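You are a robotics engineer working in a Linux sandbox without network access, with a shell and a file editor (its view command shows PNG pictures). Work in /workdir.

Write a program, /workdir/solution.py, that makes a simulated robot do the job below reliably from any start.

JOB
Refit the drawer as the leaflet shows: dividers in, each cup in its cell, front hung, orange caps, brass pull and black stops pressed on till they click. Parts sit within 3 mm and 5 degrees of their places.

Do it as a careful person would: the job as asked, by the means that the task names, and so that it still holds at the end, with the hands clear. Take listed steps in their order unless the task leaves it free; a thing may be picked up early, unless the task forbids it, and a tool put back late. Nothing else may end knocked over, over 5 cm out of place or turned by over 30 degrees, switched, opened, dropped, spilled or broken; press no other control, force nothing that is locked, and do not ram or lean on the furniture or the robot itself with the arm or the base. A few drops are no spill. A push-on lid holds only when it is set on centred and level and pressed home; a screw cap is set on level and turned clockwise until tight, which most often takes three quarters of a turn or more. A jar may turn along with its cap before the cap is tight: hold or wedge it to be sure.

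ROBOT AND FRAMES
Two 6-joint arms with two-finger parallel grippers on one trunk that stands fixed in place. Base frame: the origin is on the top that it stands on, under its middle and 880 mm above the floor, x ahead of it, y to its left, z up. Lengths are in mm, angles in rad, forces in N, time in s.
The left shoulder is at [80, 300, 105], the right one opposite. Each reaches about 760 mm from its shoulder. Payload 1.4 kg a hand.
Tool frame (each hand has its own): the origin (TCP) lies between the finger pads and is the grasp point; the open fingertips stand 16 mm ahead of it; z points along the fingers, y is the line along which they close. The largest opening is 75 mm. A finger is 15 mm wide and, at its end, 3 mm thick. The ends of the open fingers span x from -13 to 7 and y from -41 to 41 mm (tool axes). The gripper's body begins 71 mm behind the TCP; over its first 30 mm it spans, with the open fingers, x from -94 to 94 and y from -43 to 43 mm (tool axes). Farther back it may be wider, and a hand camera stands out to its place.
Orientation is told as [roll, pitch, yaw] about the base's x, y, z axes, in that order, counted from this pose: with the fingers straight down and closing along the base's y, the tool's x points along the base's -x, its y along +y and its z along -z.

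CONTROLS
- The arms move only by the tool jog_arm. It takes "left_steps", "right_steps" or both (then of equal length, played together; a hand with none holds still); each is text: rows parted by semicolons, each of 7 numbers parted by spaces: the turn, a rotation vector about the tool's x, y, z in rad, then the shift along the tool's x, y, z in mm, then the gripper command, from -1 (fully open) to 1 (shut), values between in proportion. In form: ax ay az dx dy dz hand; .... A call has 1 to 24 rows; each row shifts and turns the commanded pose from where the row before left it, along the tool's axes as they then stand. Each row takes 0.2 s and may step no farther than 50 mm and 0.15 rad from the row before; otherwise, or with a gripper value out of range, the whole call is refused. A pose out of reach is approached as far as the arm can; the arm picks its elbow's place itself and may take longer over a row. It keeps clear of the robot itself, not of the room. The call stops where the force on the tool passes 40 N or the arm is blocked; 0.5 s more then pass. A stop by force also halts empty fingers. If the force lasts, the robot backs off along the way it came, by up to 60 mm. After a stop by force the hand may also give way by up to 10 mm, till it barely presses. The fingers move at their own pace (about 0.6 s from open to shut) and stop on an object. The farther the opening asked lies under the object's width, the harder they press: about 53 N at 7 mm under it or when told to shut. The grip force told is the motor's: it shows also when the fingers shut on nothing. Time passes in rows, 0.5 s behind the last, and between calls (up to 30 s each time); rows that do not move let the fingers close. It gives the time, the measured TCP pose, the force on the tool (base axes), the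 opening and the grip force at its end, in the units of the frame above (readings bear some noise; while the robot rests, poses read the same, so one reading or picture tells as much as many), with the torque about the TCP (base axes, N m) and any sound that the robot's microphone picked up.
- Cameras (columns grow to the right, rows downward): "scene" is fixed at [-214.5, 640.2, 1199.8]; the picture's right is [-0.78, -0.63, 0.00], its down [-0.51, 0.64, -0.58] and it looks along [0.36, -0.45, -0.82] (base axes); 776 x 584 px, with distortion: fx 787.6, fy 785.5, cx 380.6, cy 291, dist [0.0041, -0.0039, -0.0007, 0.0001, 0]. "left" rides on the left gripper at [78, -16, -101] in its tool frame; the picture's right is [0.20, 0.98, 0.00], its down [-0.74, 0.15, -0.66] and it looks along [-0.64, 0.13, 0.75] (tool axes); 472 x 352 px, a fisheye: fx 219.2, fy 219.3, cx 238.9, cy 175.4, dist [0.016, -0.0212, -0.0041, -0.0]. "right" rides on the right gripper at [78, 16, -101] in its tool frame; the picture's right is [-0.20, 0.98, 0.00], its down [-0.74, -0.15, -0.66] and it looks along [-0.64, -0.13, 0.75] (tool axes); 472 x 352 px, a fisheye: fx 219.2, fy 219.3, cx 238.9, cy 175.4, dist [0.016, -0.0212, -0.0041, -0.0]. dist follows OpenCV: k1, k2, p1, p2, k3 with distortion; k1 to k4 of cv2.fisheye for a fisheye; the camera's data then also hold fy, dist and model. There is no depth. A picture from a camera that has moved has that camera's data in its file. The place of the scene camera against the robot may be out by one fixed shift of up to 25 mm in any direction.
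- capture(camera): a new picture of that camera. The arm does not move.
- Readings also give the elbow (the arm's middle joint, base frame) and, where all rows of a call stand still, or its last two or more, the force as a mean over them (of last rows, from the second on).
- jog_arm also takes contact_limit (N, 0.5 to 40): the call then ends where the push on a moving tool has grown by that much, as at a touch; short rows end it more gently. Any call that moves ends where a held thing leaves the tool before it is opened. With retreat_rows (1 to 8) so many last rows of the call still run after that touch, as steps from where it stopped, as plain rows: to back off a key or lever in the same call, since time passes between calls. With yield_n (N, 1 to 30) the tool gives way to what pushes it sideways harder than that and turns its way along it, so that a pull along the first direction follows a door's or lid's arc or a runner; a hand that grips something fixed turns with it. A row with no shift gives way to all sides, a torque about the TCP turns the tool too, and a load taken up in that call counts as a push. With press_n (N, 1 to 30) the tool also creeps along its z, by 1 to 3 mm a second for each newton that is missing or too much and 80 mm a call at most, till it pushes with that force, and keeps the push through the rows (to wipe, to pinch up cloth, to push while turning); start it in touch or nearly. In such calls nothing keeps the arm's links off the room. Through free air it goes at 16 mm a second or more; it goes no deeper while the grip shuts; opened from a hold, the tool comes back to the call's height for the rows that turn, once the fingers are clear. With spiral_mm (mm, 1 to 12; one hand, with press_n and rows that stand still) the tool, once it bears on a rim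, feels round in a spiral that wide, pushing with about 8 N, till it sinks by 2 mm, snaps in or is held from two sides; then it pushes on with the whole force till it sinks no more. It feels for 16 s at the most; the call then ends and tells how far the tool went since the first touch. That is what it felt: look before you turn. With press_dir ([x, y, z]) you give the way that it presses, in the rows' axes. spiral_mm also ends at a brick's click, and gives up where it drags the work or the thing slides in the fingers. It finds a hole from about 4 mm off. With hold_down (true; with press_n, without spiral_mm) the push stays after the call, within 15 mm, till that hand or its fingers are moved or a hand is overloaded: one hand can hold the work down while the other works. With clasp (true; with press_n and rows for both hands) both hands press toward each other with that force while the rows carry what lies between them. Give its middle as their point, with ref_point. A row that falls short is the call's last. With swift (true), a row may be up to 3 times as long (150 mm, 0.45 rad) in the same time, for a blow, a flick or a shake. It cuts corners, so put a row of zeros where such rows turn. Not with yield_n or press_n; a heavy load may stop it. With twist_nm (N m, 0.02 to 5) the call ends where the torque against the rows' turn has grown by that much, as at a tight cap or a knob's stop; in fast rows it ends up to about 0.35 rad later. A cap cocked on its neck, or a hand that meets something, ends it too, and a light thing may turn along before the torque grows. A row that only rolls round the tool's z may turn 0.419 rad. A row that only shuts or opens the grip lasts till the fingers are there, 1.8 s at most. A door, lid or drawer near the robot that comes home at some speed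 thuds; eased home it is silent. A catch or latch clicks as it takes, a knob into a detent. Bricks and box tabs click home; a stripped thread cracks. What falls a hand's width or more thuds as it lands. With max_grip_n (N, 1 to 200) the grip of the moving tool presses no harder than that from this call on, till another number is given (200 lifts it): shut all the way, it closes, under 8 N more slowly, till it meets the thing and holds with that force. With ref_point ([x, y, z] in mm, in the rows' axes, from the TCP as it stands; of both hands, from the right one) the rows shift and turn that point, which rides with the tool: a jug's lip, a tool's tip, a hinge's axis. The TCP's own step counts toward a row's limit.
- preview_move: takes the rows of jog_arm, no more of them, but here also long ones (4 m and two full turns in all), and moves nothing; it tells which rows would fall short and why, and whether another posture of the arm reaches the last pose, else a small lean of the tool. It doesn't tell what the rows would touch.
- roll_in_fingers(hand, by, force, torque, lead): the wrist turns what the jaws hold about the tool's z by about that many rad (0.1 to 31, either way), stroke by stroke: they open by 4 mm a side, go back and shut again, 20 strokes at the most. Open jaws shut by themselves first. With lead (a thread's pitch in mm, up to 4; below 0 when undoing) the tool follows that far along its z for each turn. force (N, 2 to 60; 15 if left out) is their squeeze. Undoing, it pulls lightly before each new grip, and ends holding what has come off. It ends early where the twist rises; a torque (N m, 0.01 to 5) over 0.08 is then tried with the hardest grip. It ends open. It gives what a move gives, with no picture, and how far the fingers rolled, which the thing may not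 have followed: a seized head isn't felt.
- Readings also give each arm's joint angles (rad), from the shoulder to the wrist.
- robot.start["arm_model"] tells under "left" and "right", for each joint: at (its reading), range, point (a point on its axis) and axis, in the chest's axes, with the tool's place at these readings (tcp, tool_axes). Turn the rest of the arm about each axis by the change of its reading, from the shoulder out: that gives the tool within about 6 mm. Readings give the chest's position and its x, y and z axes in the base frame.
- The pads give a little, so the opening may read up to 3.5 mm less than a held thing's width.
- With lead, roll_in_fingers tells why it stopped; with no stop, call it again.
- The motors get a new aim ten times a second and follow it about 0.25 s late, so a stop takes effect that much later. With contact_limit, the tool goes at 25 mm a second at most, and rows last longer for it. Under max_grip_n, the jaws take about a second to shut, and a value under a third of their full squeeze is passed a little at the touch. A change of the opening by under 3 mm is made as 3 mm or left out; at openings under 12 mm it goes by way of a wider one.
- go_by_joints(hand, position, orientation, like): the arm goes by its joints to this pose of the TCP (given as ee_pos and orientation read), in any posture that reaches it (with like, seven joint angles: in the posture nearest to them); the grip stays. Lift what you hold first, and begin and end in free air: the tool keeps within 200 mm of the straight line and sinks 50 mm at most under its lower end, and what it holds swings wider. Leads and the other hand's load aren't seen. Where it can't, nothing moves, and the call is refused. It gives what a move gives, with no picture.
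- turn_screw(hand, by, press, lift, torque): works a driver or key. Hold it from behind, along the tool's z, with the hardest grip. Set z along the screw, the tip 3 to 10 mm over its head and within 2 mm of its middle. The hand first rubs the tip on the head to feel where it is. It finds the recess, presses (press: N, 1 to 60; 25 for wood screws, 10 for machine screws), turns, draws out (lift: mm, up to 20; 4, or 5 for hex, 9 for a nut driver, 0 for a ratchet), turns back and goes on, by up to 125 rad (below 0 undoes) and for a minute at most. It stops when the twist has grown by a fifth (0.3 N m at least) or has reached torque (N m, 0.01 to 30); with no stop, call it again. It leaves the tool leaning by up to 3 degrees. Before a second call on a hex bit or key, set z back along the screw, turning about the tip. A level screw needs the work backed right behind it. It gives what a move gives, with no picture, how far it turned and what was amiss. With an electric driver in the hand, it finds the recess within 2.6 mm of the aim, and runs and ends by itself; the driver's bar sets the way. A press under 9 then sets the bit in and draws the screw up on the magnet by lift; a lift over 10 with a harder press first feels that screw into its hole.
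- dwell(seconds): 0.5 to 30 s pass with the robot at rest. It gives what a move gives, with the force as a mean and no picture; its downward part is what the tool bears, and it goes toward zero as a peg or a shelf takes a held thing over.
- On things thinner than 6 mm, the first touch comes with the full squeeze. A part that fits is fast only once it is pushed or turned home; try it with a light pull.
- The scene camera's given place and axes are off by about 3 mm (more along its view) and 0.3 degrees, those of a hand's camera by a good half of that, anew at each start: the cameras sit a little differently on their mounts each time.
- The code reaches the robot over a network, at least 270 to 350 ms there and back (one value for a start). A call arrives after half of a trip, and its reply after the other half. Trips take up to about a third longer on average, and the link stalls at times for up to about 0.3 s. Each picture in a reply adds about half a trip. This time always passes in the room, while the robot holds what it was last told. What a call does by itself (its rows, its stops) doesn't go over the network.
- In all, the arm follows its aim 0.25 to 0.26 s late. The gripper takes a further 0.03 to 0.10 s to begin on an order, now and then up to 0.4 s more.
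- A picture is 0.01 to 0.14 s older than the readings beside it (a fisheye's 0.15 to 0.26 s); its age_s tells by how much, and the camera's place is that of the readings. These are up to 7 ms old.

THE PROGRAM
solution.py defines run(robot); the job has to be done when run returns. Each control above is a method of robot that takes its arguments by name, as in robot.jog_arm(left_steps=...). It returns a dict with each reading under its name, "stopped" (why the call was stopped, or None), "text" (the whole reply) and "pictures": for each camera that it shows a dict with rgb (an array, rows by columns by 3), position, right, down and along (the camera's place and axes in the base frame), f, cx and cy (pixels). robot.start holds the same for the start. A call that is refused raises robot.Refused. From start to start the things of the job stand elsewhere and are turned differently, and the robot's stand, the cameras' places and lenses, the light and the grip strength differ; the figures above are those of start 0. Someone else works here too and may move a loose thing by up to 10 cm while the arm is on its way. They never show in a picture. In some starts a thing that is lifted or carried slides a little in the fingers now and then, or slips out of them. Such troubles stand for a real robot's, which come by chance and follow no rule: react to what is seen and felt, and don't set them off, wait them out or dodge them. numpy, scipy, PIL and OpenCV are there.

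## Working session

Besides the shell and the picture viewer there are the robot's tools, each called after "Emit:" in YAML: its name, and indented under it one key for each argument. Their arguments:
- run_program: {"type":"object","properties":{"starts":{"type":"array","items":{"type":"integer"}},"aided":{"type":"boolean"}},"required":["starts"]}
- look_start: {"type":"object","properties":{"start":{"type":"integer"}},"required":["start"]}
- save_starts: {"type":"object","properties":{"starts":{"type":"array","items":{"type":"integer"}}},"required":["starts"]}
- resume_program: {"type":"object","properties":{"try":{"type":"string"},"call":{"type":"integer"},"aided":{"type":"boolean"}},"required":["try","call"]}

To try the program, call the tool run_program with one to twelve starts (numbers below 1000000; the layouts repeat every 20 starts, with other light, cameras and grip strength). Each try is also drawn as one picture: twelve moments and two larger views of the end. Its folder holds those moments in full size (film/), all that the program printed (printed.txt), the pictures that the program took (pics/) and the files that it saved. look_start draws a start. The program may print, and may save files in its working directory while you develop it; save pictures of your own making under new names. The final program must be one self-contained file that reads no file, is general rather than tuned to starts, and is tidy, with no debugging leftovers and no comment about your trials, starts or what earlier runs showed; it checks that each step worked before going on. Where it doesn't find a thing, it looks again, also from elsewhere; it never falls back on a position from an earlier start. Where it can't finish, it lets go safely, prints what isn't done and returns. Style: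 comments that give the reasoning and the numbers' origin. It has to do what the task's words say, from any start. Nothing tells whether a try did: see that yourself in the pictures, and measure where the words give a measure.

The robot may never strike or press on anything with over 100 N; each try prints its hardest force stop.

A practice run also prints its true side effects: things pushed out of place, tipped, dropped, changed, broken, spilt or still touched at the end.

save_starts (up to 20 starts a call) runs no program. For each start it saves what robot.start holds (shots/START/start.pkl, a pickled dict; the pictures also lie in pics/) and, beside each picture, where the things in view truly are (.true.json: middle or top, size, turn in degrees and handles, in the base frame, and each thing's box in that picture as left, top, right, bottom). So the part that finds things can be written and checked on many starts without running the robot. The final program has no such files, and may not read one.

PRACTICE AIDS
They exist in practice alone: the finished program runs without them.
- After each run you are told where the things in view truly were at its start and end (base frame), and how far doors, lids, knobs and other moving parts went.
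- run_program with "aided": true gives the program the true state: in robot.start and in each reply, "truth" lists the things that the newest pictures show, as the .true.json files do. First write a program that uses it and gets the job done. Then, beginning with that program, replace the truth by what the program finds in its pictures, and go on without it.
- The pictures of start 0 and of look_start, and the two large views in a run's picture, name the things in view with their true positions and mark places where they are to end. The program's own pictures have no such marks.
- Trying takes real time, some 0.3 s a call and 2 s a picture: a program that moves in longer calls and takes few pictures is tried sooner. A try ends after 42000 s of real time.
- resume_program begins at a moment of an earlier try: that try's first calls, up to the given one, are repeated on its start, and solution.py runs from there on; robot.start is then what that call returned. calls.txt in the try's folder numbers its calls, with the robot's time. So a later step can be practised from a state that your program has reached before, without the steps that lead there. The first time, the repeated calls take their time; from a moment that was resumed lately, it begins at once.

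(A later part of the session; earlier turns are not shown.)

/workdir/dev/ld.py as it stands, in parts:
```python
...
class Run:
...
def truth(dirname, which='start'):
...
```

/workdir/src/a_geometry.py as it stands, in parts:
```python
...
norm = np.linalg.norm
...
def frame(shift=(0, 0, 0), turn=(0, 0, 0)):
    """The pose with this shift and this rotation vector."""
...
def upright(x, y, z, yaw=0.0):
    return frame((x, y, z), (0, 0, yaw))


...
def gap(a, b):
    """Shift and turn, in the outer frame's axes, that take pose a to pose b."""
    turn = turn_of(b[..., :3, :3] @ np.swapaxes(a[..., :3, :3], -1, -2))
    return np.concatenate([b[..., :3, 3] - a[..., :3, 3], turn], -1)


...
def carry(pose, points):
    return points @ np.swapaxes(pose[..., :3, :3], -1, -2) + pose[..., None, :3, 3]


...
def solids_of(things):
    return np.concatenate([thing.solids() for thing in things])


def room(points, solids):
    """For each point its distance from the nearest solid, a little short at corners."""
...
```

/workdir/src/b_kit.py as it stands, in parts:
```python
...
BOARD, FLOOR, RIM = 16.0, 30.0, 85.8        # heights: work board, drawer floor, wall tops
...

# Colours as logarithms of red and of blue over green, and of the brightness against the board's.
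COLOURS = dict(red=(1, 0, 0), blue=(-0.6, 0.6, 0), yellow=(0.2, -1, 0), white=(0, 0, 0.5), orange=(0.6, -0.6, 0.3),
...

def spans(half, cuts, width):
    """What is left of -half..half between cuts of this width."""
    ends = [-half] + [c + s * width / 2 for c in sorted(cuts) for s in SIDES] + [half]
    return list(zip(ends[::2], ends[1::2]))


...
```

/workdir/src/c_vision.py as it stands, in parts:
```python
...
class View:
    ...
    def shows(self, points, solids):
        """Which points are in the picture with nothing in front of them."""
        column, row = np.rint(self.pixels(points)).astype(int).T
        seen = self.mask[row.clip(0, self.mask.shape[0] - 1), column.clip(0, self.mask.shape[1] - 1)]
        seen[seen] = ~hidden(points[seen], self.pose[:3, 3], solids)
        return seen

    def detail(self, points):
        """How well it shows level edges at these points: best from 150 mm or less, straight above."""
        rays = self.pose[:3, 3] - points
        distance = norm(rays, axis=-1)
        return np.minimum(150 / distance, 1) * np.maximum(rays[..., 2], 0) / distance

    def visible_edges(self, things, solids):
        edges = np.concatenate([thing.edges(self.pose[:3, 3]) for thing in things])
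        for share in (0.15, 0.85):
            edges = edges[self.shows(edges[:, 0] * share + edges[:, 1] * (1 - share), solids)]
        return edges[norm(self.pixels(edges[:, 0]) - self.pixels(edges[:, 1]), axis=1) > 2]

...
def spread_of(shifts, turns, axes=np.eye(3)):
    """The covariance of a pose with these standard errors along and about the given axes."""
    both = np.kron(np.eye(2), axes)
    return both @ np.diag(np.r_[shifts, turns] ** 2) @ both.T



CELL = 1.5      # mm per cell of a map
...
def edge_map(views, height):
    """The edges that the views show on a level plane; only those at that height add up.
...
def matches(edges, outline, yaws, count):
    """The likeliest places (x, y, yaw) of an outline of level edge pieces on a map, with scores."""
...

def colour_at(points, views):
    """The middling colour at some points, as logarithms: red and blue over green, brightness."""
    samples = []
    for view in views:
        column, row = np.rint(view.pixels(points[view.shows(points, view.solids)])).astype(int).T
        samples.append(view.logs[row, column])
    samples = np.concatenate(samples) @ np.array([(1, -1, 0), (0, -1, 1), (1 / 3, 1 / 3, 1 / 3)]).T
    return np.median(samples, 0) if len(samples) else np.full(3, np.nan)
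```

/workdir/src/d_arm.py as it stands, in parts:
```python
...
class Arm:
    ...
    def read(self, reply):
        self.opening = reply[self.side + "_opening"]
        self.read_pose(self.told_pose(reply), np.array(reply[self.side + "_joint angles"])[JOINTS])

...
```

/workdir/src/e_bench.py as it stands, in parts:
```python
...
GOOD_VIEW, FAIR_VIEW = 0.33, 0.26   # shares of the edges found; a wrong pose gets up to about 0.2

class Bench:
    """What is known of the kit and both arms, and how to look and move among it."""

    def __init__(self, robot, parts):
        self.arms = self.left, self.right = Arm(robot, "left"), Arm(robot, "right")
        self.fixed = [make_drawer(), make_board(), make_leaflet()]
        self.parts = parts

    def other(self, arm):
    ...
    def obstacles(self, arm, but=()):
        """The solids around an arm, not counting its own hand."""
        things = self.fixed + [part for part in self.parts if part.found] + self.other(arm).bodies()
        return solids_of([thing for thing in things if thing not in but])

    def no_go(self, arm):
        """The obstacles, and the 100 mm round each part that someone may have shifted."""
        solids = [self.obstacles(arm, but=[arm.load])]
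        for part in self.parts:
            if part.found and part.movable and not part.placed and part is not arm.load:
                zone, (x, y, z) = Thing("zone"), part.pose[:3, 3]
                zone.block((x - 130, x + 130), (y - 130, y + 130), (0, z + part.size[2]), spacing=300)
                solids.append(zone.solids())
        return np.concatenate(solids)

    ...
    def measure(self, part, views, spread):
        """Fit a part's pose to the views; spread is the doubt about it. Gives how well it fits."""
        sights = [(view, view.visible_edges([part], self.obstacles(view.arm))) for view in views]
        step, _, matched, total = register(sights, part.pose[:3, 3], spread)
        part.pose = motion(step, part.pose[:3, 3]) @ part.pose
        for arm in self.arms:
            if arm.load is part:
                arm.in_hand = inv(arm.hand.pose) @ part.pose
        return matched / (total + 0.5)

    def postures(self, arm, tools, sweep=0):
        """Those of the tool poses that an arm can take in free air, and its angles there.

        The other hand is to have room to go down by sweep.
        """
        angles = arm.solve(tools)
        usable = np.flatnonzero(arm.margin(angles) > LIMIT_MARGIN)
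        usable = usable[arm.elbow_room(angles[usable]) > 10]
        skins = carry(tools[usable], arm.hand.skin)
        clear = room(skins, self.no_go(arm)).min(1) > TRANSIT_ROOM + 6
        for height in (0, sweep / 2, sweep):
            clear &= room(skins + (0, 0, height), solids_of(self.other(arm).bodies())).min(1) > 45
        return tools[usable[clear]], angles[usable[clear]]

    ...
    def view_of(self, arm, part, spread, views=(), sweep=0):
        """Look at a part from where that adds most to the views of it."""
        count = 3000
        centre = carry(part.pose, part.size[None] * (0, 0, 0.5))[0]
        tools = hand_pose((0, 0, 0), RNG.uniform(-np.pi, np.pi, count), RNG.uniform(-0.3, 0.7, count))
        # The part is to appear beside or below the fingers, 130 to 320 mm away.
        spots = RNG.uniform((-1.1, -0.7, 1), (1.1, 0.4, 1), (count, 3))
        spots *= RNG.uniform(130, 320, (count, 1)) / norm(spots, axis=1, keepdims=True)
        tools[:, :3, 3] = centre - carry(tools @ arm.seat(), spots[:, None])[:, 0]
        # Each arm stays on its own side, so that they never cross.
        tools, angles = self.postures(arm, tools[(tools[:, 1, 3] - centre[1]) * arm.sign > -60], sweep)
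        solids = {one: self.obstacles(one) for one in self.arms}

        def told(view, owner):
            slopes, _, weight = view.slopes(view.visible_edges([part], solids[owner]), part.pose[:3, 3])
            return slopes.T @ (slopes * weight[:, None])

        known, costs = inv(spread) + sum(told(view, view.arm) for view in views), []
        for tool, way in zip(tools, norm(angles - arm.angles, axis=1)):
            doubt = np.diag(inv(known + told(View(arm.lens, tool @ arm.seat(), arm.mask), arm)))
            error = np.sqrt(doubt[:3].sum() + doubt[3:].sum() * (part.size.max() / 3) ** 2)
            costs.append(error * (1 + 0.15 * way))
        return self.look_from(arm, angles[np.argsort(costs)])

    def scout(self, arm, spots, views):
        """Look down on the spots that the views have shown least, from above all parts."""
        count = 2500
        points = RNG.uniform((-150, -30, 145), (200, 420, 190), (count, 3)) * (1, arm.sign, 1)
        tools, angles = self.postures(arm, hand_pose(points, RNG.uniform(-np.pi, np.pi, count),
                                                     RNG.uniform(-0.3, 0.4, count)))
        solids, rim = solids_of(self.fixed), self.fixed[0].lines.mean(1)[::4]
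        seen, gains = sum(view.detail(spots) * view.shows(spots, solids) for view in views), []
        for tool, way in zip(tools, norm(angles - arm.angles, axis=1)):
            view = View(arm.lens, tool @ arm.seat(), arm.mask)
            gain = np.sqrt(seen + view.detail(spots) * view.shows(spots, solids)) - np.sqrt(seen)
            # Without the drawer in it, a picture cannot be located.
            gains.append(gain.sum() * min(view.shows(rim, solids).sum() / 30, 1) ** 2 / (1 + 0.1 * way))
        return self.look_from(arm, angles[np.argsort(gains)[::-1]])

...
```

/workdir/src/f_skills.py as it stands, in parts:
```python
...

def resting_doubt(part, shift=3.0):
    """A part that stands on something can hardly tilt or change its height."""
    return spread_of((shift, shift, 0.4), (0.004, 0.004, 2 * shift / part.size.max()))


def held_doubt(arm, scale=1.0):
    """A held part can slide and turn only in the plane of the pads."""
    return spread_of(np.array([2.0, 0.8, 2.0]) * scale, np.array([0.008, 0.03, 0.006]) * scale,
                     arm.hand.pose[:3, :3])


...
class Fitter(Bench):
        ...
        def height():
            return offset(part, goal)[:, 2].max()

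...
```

View /workdir/v/a.png

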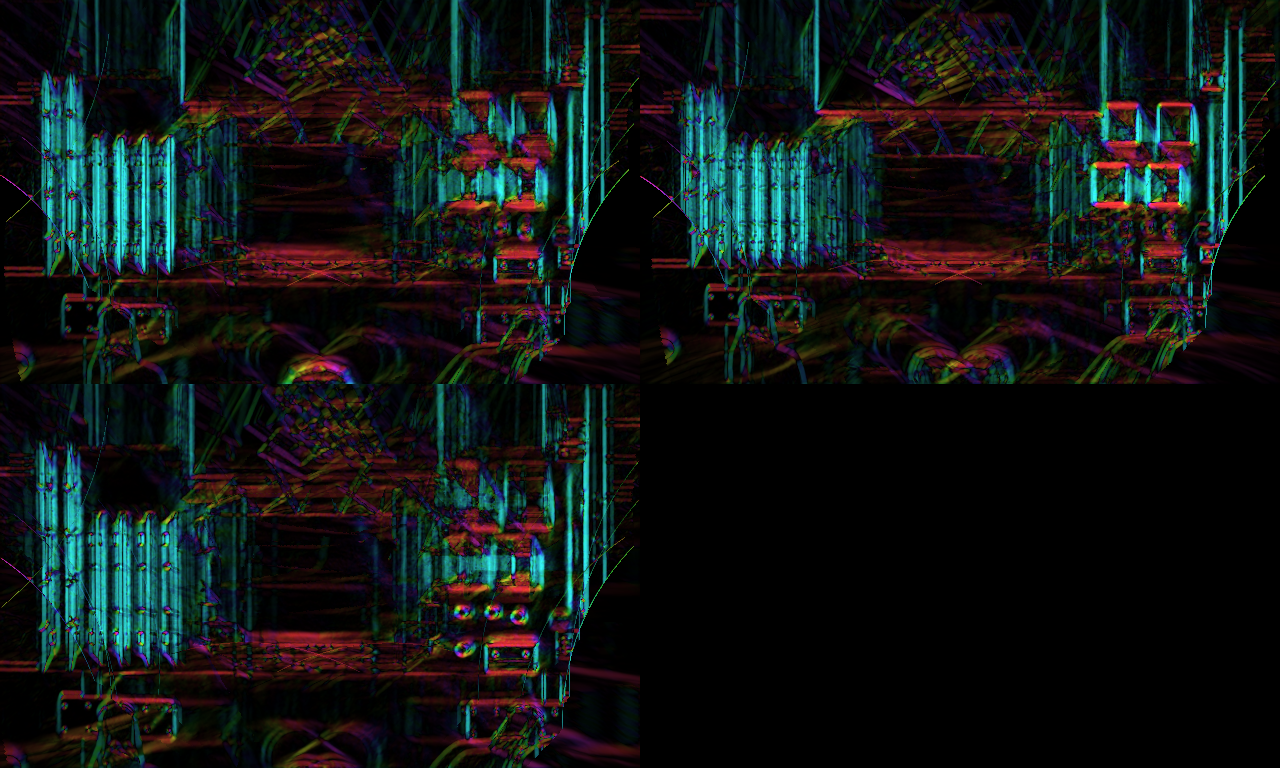

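```bash
cd /workdir && python3 - <<'E'
s=open('src/b_kit.py').read()
i=s.index("# Colours as logarithms"); j=s.index("def spans(")
s=s[:i]+'''# The parts' colours in the hand cameras, as logarithms: red over green, blue over green, brightness.
COLOURS = dict(red=(1.07, -0.13, 4.0), blue=(-0.46, 0.54, 4.0), yellow=(0.3, -1.1, 4.3),
               white=(0.05, -0.08, 4.9), orange=(0.47, -0.58, 4.9), black=(0.08, -0.04, 4.1),
               brass=(0.24, -0.64, 4.8), sage=(-0.03, -0.12, 5.2), walnut=(0.33, -0.27, 4.4))
COLOUR_SCATTER = np.array([0.08, 0.1, 0.35])


'''+s[j:]
open('src/b_kit.py','w').write(s)
s=open('src/c_vision.py').read()
s=s.replace("def colour_at(points, views):","def colour_at(points, views, solids):").replace("view.shows(points, view.solids)","view.shows(points, solids)")
open('src/c_vision.py','w').write(s)
s=open('src/e_bench.py').read()
s=s.replace('''        seen, gains = sum(view.detail(spots) * view.shows(spots, solids) for view in views), []
''','''        shown = np.array([view.detail(spots) * view.shows(spots, solids) for view in views])
        eyes, gains = np.array([view.pose[:3, 3] for view in views]), []
''').replace('''            gain = np.sqrt(seen''','''            # A second picture from nearly the same place tells little.
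            seen = (0.4 + 4 * np.exp(-norm(eyes - view.pose[:3, 3], axis=1) / 50)) @ shown
            gain = np.sqrt(seen''')
s=s.replace('''    def postures(self''','''    def detect(self, twins, views):
        """Find parts of one kind: by the outline of their tops, their colour, then all their edges."""
        part, tries = twins[0], []
        top = part.lines[(part.lines[..., 2] > part.size[2] - 1.5).all(1)]
        yaws = np.arange(0, np.pi, 3 * CELL / part.size.max()) if len(part.turns) <= 2 else [0]
        solids = solids_of(self.fixed + [one for one in self.parts if one.found])
        for stand in part.stands:
            edges = edge_map(views, BOARD + stand + top[..., 2].mean())
            for x, y, yaw, score in matches(edges, top, yaws, 20 + 8 * len(twins)):
                for flip in (0, np.pi) if len(part.turns) == 1 else (0,):
                    part.pose = upright(x, y, BOARD + stand, yaw + flip)
                    patches = carry(part.pose, part.patches)
                    near = [view for view in views if view.detail(patches).mean() > 0.15]
                    strangeness = norm((colour_at(patches, near, solids) - part.colour) / COLOUR_SCATTER)
                    if strangeness < 3.5 and room(patches, solids).min() > 0:
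                        # An outline's ends are short, so its place along its length is vague.
                        self.measure(part, near, resting_doubt(part, np.maximum(part.size[:2] / 25, 2)))
                        fit = self.measure(part, near, resting_doubt(part, 1))
                        tries.append((fit + score / 4 - strangeness / 50, fit, part.pose))
                        DBG.append((part.name, score, fit, strangeness, part.pose))
        twins = list(twins)
        for _, fit, pose in sorted(tries, key=lambda one: -one[0]):
            if twins and fit > FAIR_VIEW and room(carry(pose, part.patches), solids).min() > 3:
                twin = twins.pop()
                twin.pose, twin.found, twin.known = pose, True, True
                solids = np.concatenate([solids, twin.solids()])

    def postures(self''')
s=s.replace('''class Bench:''','''def resting_doubt(part, shift):
    """A part that stands on something can hardly tilt or change its height."""
    shift = shift * np.ones(2)
    return spread_of((*shift, 0.4), (0.004, 0.004, 2 * shift.min() / part.size.max()), part.pose[:3, :3])


class Bench:''').replace('''        sights = [(view, view.visible_edges([part], self.obstacles(view.arm))) for view in views]
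''','''        sights = [(view, view.visible_edges([part], self.screens(view.arm, part))) for view in views]
''').replace('''    def no_go(self''','''    def screens(self, arm, part):
        """What may hide a part's edges from an arm's camera, the part itself included."""
        return np.concatenate([self.obstacles(arm, but=[part]), part.solids()])

    def no_go(self''').replace("solids = {one: self.obstacles(one) for one in self.arms}","solids = {one: self.screens(one, part) for one in self.arms}")
open('src/e_bench.py','w').write(s)
s=open('src/f_skills.py').read()
i=s.index("def resting_doubt"); j=s.index("def held_doubt"); s=s[:i]+s[j:]
open('src/f_skills.py','w').write(s)
s=open('src/c_vision.py').read()
s=s.replace('''    samples = []
    for view in views:''','''    samples = [np.zeros((0, 3))]
    for view in views:''')
open('src/c_vision.py','w').write(s)
E
cat > dev/det.py <<'E'
exec(open('/workdir/dev/ld.py').read())
run=sys.argv[1]
for st in map(int,sys.argv[2:]):
    DBG=[]; r=Run('%s_start%d'%(run,st)); job=r.job; views=[r.view(n) for n in list(r.looks)[:12]]; T=truth(r.dir); t=time.time()
    for a in job.arms: a.hand.pose=frame((0,0,5000)); a.forearm.pose=frame((0,0,5000))
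    names=list(dict.fromkeys(p.name for p in job.parts)); line=''
    for nm in names:
        tw=[p for p in job.parts if p.name==nm]; job.detect(tw,views); ts=[P for n,P in T if n==nm]
        def err(P,part=tw[0]):
            es=[gap(Q@upright(0,0,0,tn),P)*[1,1,1,57,57,57] for Q in ts for tn in part.turns]; e=min(es,key=lambda e:norm(e[:3])+abs(e[5])/3); return e[[0,1,2,5]]
        es=[err(p.pose) if p.found else None for p in tw]
        good=[d for d in DBG if d[0]==nm and norm(err(d[4]))<6]; bad=[d for d in DBG if d[0]==nm and norm(err(d[4]))>15]
        worst=max(norm(e[:3]) if e is not None else 999 for e in es)
        line+=' | %s %.1f g%.2f b%.2f'%(nm.split()[0][:4],worst,min([d[2] for d in good],default=0),max([d[2] for d in bad],default=0))
        if worst>5: print('   ',nm,es)
    print(st,'%.0fs'%(time.time()-t),line,flush=True)
E
(python3 dev/det.py 016 20 21 22 23 24 25 > /tmp/a.txt 2>&1 & python3 dev/det.py 016 26 27 28 29 30 31 > /tmp/b.txt 2>&1; wait); cat /tmp/a.txt /tmp/b.txt
```

```text
20 46s  | fron 1.8 g0.50 b0.44 | long 1.9 g0.54 b0.53 | shor 0.7 g0.65 b0.54 | red 1.9 g0.62 b0.00 | blue 0.4 g0.57 b0.37 | yell 0.9 g0.50 b0.31 | whit 1.4 g0.51 b0.33 | bras 1.2 g0.62 b0.56 | oran 1.4 g0.49 b0.00 | blac 0.8 g0.49 b0.25
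    long divider [array([-97.78, -73.71,   2.04,   0.05]), array([-1.78,  0.45,  3.18, -0.19])]
    short divider [array([91.42, 73.98, -1.21, -0.08]), array([-1.33,  0.47,  2.71,  0.  ]), array([-0.13,  0.21,  0.96,  0.07]), array([-0.4 ,  0.34,  1.3 , -0.01])]
    black stop [array([ 0.39, -1.94, -0.45, -0.28]), array([-56.96,  92.2 ,  -0.6 ,   0.05])]
21 46s  | fron 2.8 g0.35 b0.28 | long 122.5 g0.46 b0.53 | shor 117.6 g0.59 b0.50 | red 1.9 g0.47 b0.30 | blue 1.0 g0.54 b0.00 | yell 2.9 g0.49 b0.00 | whit 3.0 g0.40 b0.34 | bras 1.9 g0.49 b0.48 | oran 1.0 g0.49 b0.00 | blac 108.4 g0.52 b0.52
    long divider [array([ 0.51, -5.7 ,  0.61,  0.22]), array([   5.06, -147.92,   -0.86,   -0.03])]
    short divider [array([43.27, 68.88,  0.04,  0.96]), array([-0.44,  1.3 , -0.45,  0.11]), array([0.27, 1.08, 0.61, 0.26]), array([-0.02,  0.4 , -0.98, -0.16])]
    black stop [array([-0.46,  0.31, -0.46,  0.64]), array([-37.8 ,  96.66,  -0.77,  -2.89])]
22 44s  | fron 2.4 g0.46 b0.42 | long 148.0 g0.35 b0.37 | shor 81.3 g0.37 b0.51 | red 1.4 g0.54 b0.00 | blue 0.4 g0.49 b0.36 | yell 1.5 g0.50 b0.30 | whit 1.9 g0.47 b0.25 | bras 1.2 g0.60 b0.55 | oran 1.5 g0.45 b0.00 | blac 103.8 g0.44 b0.54
    front [array([ -6.77,   1.04,   2.01, 178.83])]
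23 38s  | fron 7.1 g0.45 b0.45 | long 2.1 g0.37 b0.52 | shor 1.5 g0.57 b0.52 | red 1.7 g0.59 b0.00 | blue 0.7 g0.50 b0.00 | yell 1.3 g0.49 b0.23 | whit 1.5 g0.46 b0.32 | bras 1.4 g0.56 b0.51 | oran 1.6 g0.43 b0.00 | blac 1.0 g0.39 b0.39
    long divider [array([-95.04, -35.99,   0.29,  -0.05]), array([ 0.62,  1.25, -0.68,  0.17])]
    short divider [array([ 8.97, 67.37,  0.62, -0.5 ]), array([ 0.8 ,  0.69,  0.67, -0.15]), array([ 0.17,  0.31, -0.22, -0.13]), array([ 0.06,  0.02, -0.63, -0.12])]
24 37s  | fron 3.2 g0.33 b0.39 | long 101.6 g0.42 b0.39 | shor 68.0 g0.45 b0.53 | red 2.3 g0.49 b0.00 | blue 1.1 g0.45 b0.00 | yell 0.4 g0.45 b0.30 | whit 1.7 g0.43 b0.29 | bras 1.5 g0.52 b0.49 | oran 1.3 g0.41 b0.00 | blac 1.2 g0.43 b0.30
    front [array([ -77.45,  768.2 ,    0.01, -178.35])]
    long divider [array([-93.53, -36.21,  -1.67,   0.33]), array([-2.26,  1.71, -1.8 ,  0.41])]
    short divider [array([  27.07, -406.17,   -0.85,    0.02]), array([-0.32,  0.66, -1.64,  0.06]), array([-0.48,  0.13, -1.58,  0.04]), array([-0.96,  0.08, -2.02,  0.  ])]
    brass pull [array([-2.79,  2.65, -5.43,  0.19])]
25 43s  | fron 772.1 g0.00 b0.26 | long 100.3 g0.56 b0.55 | shor 407.1 g0.51 b0.61 | red 0.5 g0.54 b0.00 | blue 0.3 g0.58 b0.00 | yell 1.0 g0.55 b0.36 | whit 1.1 g0.52 b0.29 | bras 6.7 g0.54 b0.52 | oran 1.4 g0.45 b0.00 | blac 0.8 g0.44 b0.28
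    long divider [array([-95.35, -37.3 ,  -1.15,   0.25]), array([-0.71,  0.15, -0.61,  0.27])]
    short divider [array([67.46, 67.77, -0.8 ,  0.21]), array([-0.26, -0.28, -1.48,  0.21]), array([ 0.14, -0.28, -0.65,  0.1 ]), array([-0.27, -0.38, -1.26,  0.16])]
26 40s  | fron 2.1 g0.47 b0.42 | long 102.4 g0.50 b0.46 | shor 95.6 g0.53 b0.70 | red 1.9 g0.49 b0.00 | blue 0.9 g0.41 b0.29 | yell 1.5 g0.40 b0.26 | whit 2.0 g0.42 b0.22 | bras 1.4 g0.52 b0.47 | oran 1.8 g0.40 b0.34 | blac 1.1 g0.40 b0.29
    long divider [array([-94.32, -36.86,  -0.03,   0.29]), array([-1.74,  0.7 ,  0.13,  0.28])]
    short divider [array([40.67, 67.61,  0.59,  0.32]), array([-0.59,  0.02, -0.54,  0.18]), array([-0.77,  0.15, -0.7 ,  0.2 ]), array([-0.24, -0.14, -0.63,  0.13])]
    black stop [array([-51.77, 105.52,  -0.43,   2.03]), array([-0.51,  0.44, -0.32, -1.14])]
27 46s  | fron 1.5 g0.46 b0.39 | long 101.3 g0.55 b0.49 | shor 78.9 g0.61 b0.53 | red 1.5 g0.60 b0.00 | blue 0.2 g0.52 b0.00 | yell 0.9 g0.50 b0.29 | whit 1.1 g0.51 b0.34 | bras 1.1 g0.62 b0.56 | oran 1.3 g0.48 b0.00 | blac 117.5 g0.52 b0.50
    front [array([ 12.63,  -7.03,  -1.98, 178.59])]
    long divider [array([-95.52, -36.99,   0.78,   0.23]), array([-1.57,  0.7 ,  0.87,  0.23])]
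    short divider [array([44.06, 67.21,  1.35,  0.27]), array([-0.82,  0.04,  0.35,  0.18]), array([-0.69, -0.35, -0.68,  0.18]), array([-0.54, -0.3 , -0.24,  0.14])]
    white cup [array([54.31,  7.09, -1.07,  2.57])]
    black stop [array([ 0.3 , -3.82, -0.33,  0.27]), array([-57.87,  92.88,  -0.01,  -0.01])]
28 39s  | fron 14.6 g0.00 b0.33 | long 102.4 g0.50 b0.46 | shor 80.4 g0.51 b0.50 | red 2.3 g0.39 b0.00 | blue 0.9 g0.39 b0.00 | yell 0.8 g0.38 b0.22 | whit 54.8 g0.00 b0.32 | bras 3.5 g0.48 b0.45 | oran 1.4 g0.37 b0.00 | blac 109.4 g0.43 b0.41
    long divider [array([-94.91, -36.51,   0.87,   0.22]), array([-1.37,  0.49,  0.24,  0.24])]
    short divider [array([39.72, 67.4 ,  1.47,  0.25]), array([-0.8 ,  0.21, -0.42,  0.1 ]), array([-0.45, -0.12, -0.48,  0.11]), array([-0.69, -0.09, -0.57,  0.09])]
29 35s  | fron 0.4 g0.39 b0.35 | long 101.7 g0.58 b0.54 | shor 78.2 g0.61 b0.62 | red 1.1 g0.46 b0.00 | blue 0.9 g0.42 b0.30 | yell 0.6 g0.40 b0.23 | whit 1.7 g0.41 b0.25 | bras 0.7 g0.45 b0.43 | oran 1.5 g0.37 b0.00 | blac 1.2 g0.37 b0.32
    long divider [array([20.8 , -4.93, -0.32,  0.32]), array([-2.07,  0.92, -0.05,  0.27])]
30 43s  | fron 4.4 g0.35 b0.29 | long 21.4 g0.46 b0.43 | shor 0.8 g0.48 b0.45 | red 1.4 g0.44 b0.32 | blue 1.4 g0.49 b0.00 | yell 1.7 g0.48 b0.00 | whit 2.7 g0.33 b0.35 | bras 2.7 g0.36 b0.47 | oran 0.9 g0.37 b0.00 | blac 1.5 g0.40 b0.28
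    long divider [array([-0.2 ,  0.79,  1.02,  0.46]), array([-95.  , -36.28,   1.08,   0.53])]
    short divider [array([-30.96,  74.44,  -1.04,   0.24]), array([0.16, 1.35, 2.07, 0.06]), array([-0.14,  0.68, -0.6 , -0.1 ]), array([ 0.04,  0.14, -0.77,  0.07])]
31 50s  | fron 2.9 g0.50 b0.47 | long 101.7 g0.35 b0.39 | shor 80.6 g0.42 b0.72 | red 2.8 g0.56 b0.00 | blue 0.6 g0.44 b0.30 | yell 2.3 g0.44 b0.24 | whit 2.1 g0.42 b0.29 | bras 2.1 g0.51 b0.46 | oran 2.1 g0.41 b0.00 | blac 1.3 g0.48 b0.27
```

```bash
cd /workdir && ls src dev runs && wc -l src/* && cat mk.py && cat src/a_geometry.py
```

```text
dev:
V.pkl
base.py
cam.py
det.py
exp1.py
exp2.py
exp3.py
exp4.py
exp5.py
exp6.py
exp7.py
exp8.py
feat.py
fl.py
fl2.py
harness.py
kinfit.py
ld.py
leaf.py
mdl.py
mont.py
offl.py
pfit.py
poses15.pkl
pv.py
t.py
trk.py
wrap.py

runs:
002_start1
003_start1
004_start1
005_start0
005_start1
006_start2
007_start0
008_start1
009_start0
010_start0
011_start0
012_start0
012_start1
013_start2
014_start3
014_start4
015_start0
016_start20
016_start21
016_start22
016_start23
016_start24
016_start25
016_start26
016_start27
016_start28
016_start29
016_start30
016_start31

src:
a_geometry.py
b_kit.py
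c_vision.py
d_arm.py
e_bench.py
f_skills.py
g_job.py
  166 src/a_geometry.py
  212 src/b_kit.py
  213 src/c_vision.py
  348 src/d_arm.py
  234 src/e_bench.py
  153 src/f_skills.py
   39 src/g_job.py
 1365 total
# mk.py final | mk.py dev STEPS [resume_run step] [-v] [-xFILE]
import sys,glob,pickle,zlib,base64
a=[x for x in sys.argv[1:] if not x.startswith('-')]
src=''.join(open(f).read() for f in sorted(glob.glob('src/*.py')))
if a[0]=='dev':
    res=''
    if len(a)>2:
        st=pickle.load(open(glob.glob('runs/%s*/log.pkl'%a[2])[0],'rb'))['states'][int(a[3])]; print('resume at call',pickle.loads(st)['n']); res=base64.b64encode(zlib.compress(st)).decode()
    src+=open('dev/wrap.py').read()+'\nSTEPS=%s\nVERBOSE=%s\nRESUME=%r\n'%(a[1],'-v' in sys.argv,res)
    for x in sys.argv:
        if x.startswith('-x'): src+=open(x[2:]).read()
compile(src,'s','exec'); open('solution.py','w').write(src)
import itertools

import cv2
import numpy as np
from scipy.fft import fft2, ifft2
from scipy.ndimage import gaussian_filter1d, maximum_filter, uniform_filter1d
from scipy.spatial.transform import Rotation

inv = np.linalg.inv
norm = np.linalg.norm
RNG = np.random.default_rng(0)
SIDES = (-1, 1)


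class Setback(Exception):
    """A step did not work; the caller may look again and try anew."""


# ---------------------------------------------------------------- poses
# Poses are 4 x 4 matrices, and most helpers also take stacks of them.

def frame(shift=(0, 0, 0), turn=(0, 0, 0)):
    """The pose with this shift and this rotation vector."""
    shift, turn = np.broadcast_arrays(np.asarray(shift, float), np.asarray(turn, float))
    pose = np.zeros(shift.shape[:-1] + (4, 4))
    rotation = Rotation.from_rotvec(turn.reshape(-1, 3).copy())
    pose[..., :3, :3] = rotation.as_matrix().reshape(shift.shape + (3,))
    pose[..., :3, 3] = shift
    pose[..., 3, 3] = 1
    return pose


def upright(x, y, z, yaw=0.0):
    return frame((x, y, z), (0, 0, yaw))


def raised(pose, height):
    return frame((0, 0, height)) @ pose


def turn_of(matrix):
    return Rotation.from_matrix(matrix.reshape(-1, 3, 3)).as_rotvec().reshape(matrix.shape[:-1])


def gap(a, b):
    """Shift and turn, in the outer frame's axes, that take pose a to pose b."""
    turn = turn_of(b[..., :3, :3] @ np.swapaxes(a[..., :3, :3], -1, -2))
    return np.concatenate([b[..., :3, 3] - a[..., :3, 3], turn], -1)


def motion(step, centre):
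    """The rigid motion that turns by step[3:] about centre and shifts by step[:3]."""
    return frame(centre + step[:3], step[3:]) @ frame(-centre)


def carry(pose, points):
    return points @ np.swapaxes(pose[..., :3, :3], -1, -2) + pose[..., None, :3, 3]


DOWN = frame(turn=(0, np.pi, 0))        # the tool with its fingers straight down


def hand_pose(point, yaw, tilt):
    """Fingers down, leaning about their closing line so that they point away from the camera."""
    return (frame(point, np.multiply.outer(yaw, (0, 0, 1)))
            @ frame(turn=np.multiply.outer(tilt, (0, -1, 0))) @ DOWN)


# ---------------------------------------------------------------- things

class Thing:
    """A rigid body: edges to match in pictures, and blocks that hide and obstruct."""

    def __init__(self, name):
        self.name = name
        self.pose = np.eye(4)
        self.lines = np.zeros((0, 2, 3))    # short straight pieces of its edges
        self.posts = []                     # round uprights (ends, radius): their outline depends on the eye
        self.blocks = np.zeros((0, 6, 4))   # convex solids, six planes each
        self.corners = np.zeros((0, 8, 3))
        self.skin = np.zeros((0, 3))        # points along the blocks' edges

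    def line(self, *points):
        """Edges through the points, in pieces short enough to look straight in a fisheye."""
            ends = np.linspace(a, b, max(1, round(norm(np.subtract(a, b)) / 12)) + 1)
            self.lines = np.concatenate([self.lines, np.stack([ends[:-1], ends[1:]], 1)])

    def ring(self, x, y, z, radius):
        angles = np.linspace(0, 2 * np.pi, 13 if radius > 5 else 7)
        reach = radius / np.cos(angles[1] / 2)      # so that each piece touches the circle
        self.line(*[(x + reach * np.cos(a), y + reach * np.sin(a), z) for a in angles])

    def block(self, xs, ys, zs, end_xs=None, end_ys=None, spacing=12):
        """A box; with end_xs or end_ys it tapers to these ranges at its second z."""
        ranges = (xs, ys), (end_xs or xs, end_ys or ys)
        corners = np.array([(ranges[k][0][i], ranges[k][1][j], zs[k])
                            for i, j, k in np.ndindex(2, 2, 2)], float).reshape(2, 2, 2, 3)
        middle = corners.mean((0, 1, 2))
        planes, skin = [], [self.skin]
        for axis in range(3):
            faces = np.moveaxis(corners, axis, 0).reshape(2, 4, 3)
            for face in faces:
                normal = np.cross(face[3] - face[0], face[2] - face[1])
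                normal *= np.sign(normal @ (face[0] - middle)) / norm(normal)
                planes.append([*normal, -normal @ face[0]])
            skin += [np.linspace(a, b, int(norm(a - b) / spacing) + 2) for a, b in zip(*faces)]
        self.blocks = np.concatenate([self.blocks, [planes]])
        self.corners = np.concatenate([self.corners, corners.reshape(1, 8, 3)])
        skin = np.concatenate(skin)
        self.skin = skin[np.unique(np.round(skin / 2), axis=0, return_index=True)[1]]

    def box(self, xs, ys, zs):
        """A block with all its edges."""
        self.block(xs, ys, zs)
        for z in zs:
            self.line(*[(xs[i], ys[j], z) for i, j in ((0, 0), (0, 1), (1, 1), (1, 0), (0, 0))])
        for x, y in itertools.product(xs, ys):
            self.line((x, y, zs[0]), (x, y, zs[1]))

    def post(self, x, y, zs, radius):
        self.posts.append((np.array([(x, y, z) for z in zs]), radius))
        half = 0.7 * radius                         # a square inside the circle
        self.block((x - half, x + half), (y - half, y + half), zs)

    def edges(self, eye):
        """Its edge pieces in the kit's frame, with the posts' outlines as seen from eye."""
        eye = carry(inv(self.pose), eye[None])[0]
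        pieces = [self.lines]
        for ends, radius in self.posts:
            x, y, _ = eye - ends.mean(0)
            spread = np.arccos(radius / max(np.hypot(x, y), radius))
            pieces += [[ends + (radius * np.cos(a), radius * np.sin(a), 0)]
                       for a in np.arctan2(y, x) + np.array([-spread, spread])]
        return carry(self.pose, np.concatenate(pieces))

    def solids(self):
        return self.blocks @ inv(self.pose)


def solids_of(things):
    return np.concatenate([thing.solids() for thing in things])


def room(points, solids):
    """For each point its distance from the nearest solid, a little short at corners."""
    planes = np.swapaxes(solids, 0, 1).astype(np.float32)
    flat = points.reshape(-1, 3).astype(np.float32)
    outside = flat @ planes[0, :, :3].T + planes[0, :, 3]
    for plane in planes[1:]:
        np.maximum(outside, flat @ plane[:, :3].T + plane[:, 3], out=outside)
    return outside.min(1).reshape(points.shape[:-1])


def hidden(points, eye, solids):
    """Which points lie behind a solid. These shrink a little, so as not to hide their own edges."""
    enter = np.zeros((len(points), len(solids)), np.float32)
    leave = np.ones_like(enter)
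    for plane in np.swapaxes(solids, 0, 1):
        here = (points @ plane[:, :3].T + plane[:, 3] + 0.15).astype(np.float32)
        fall = here - (plane[:, :3] @ eye + plane[:, 3] + 0.15).astype(np.float32)
        cut = here / np.where(np.abs(fall) < 1e-6, 1e-6, fall)
        enter = np.where(fall > -1e-6, np.maximum(enter, cut), enter)
        leave = np.where(fall > -1e-6, leave, np.minimum(leave, cut))
    return (enter < leave).any(1)
```

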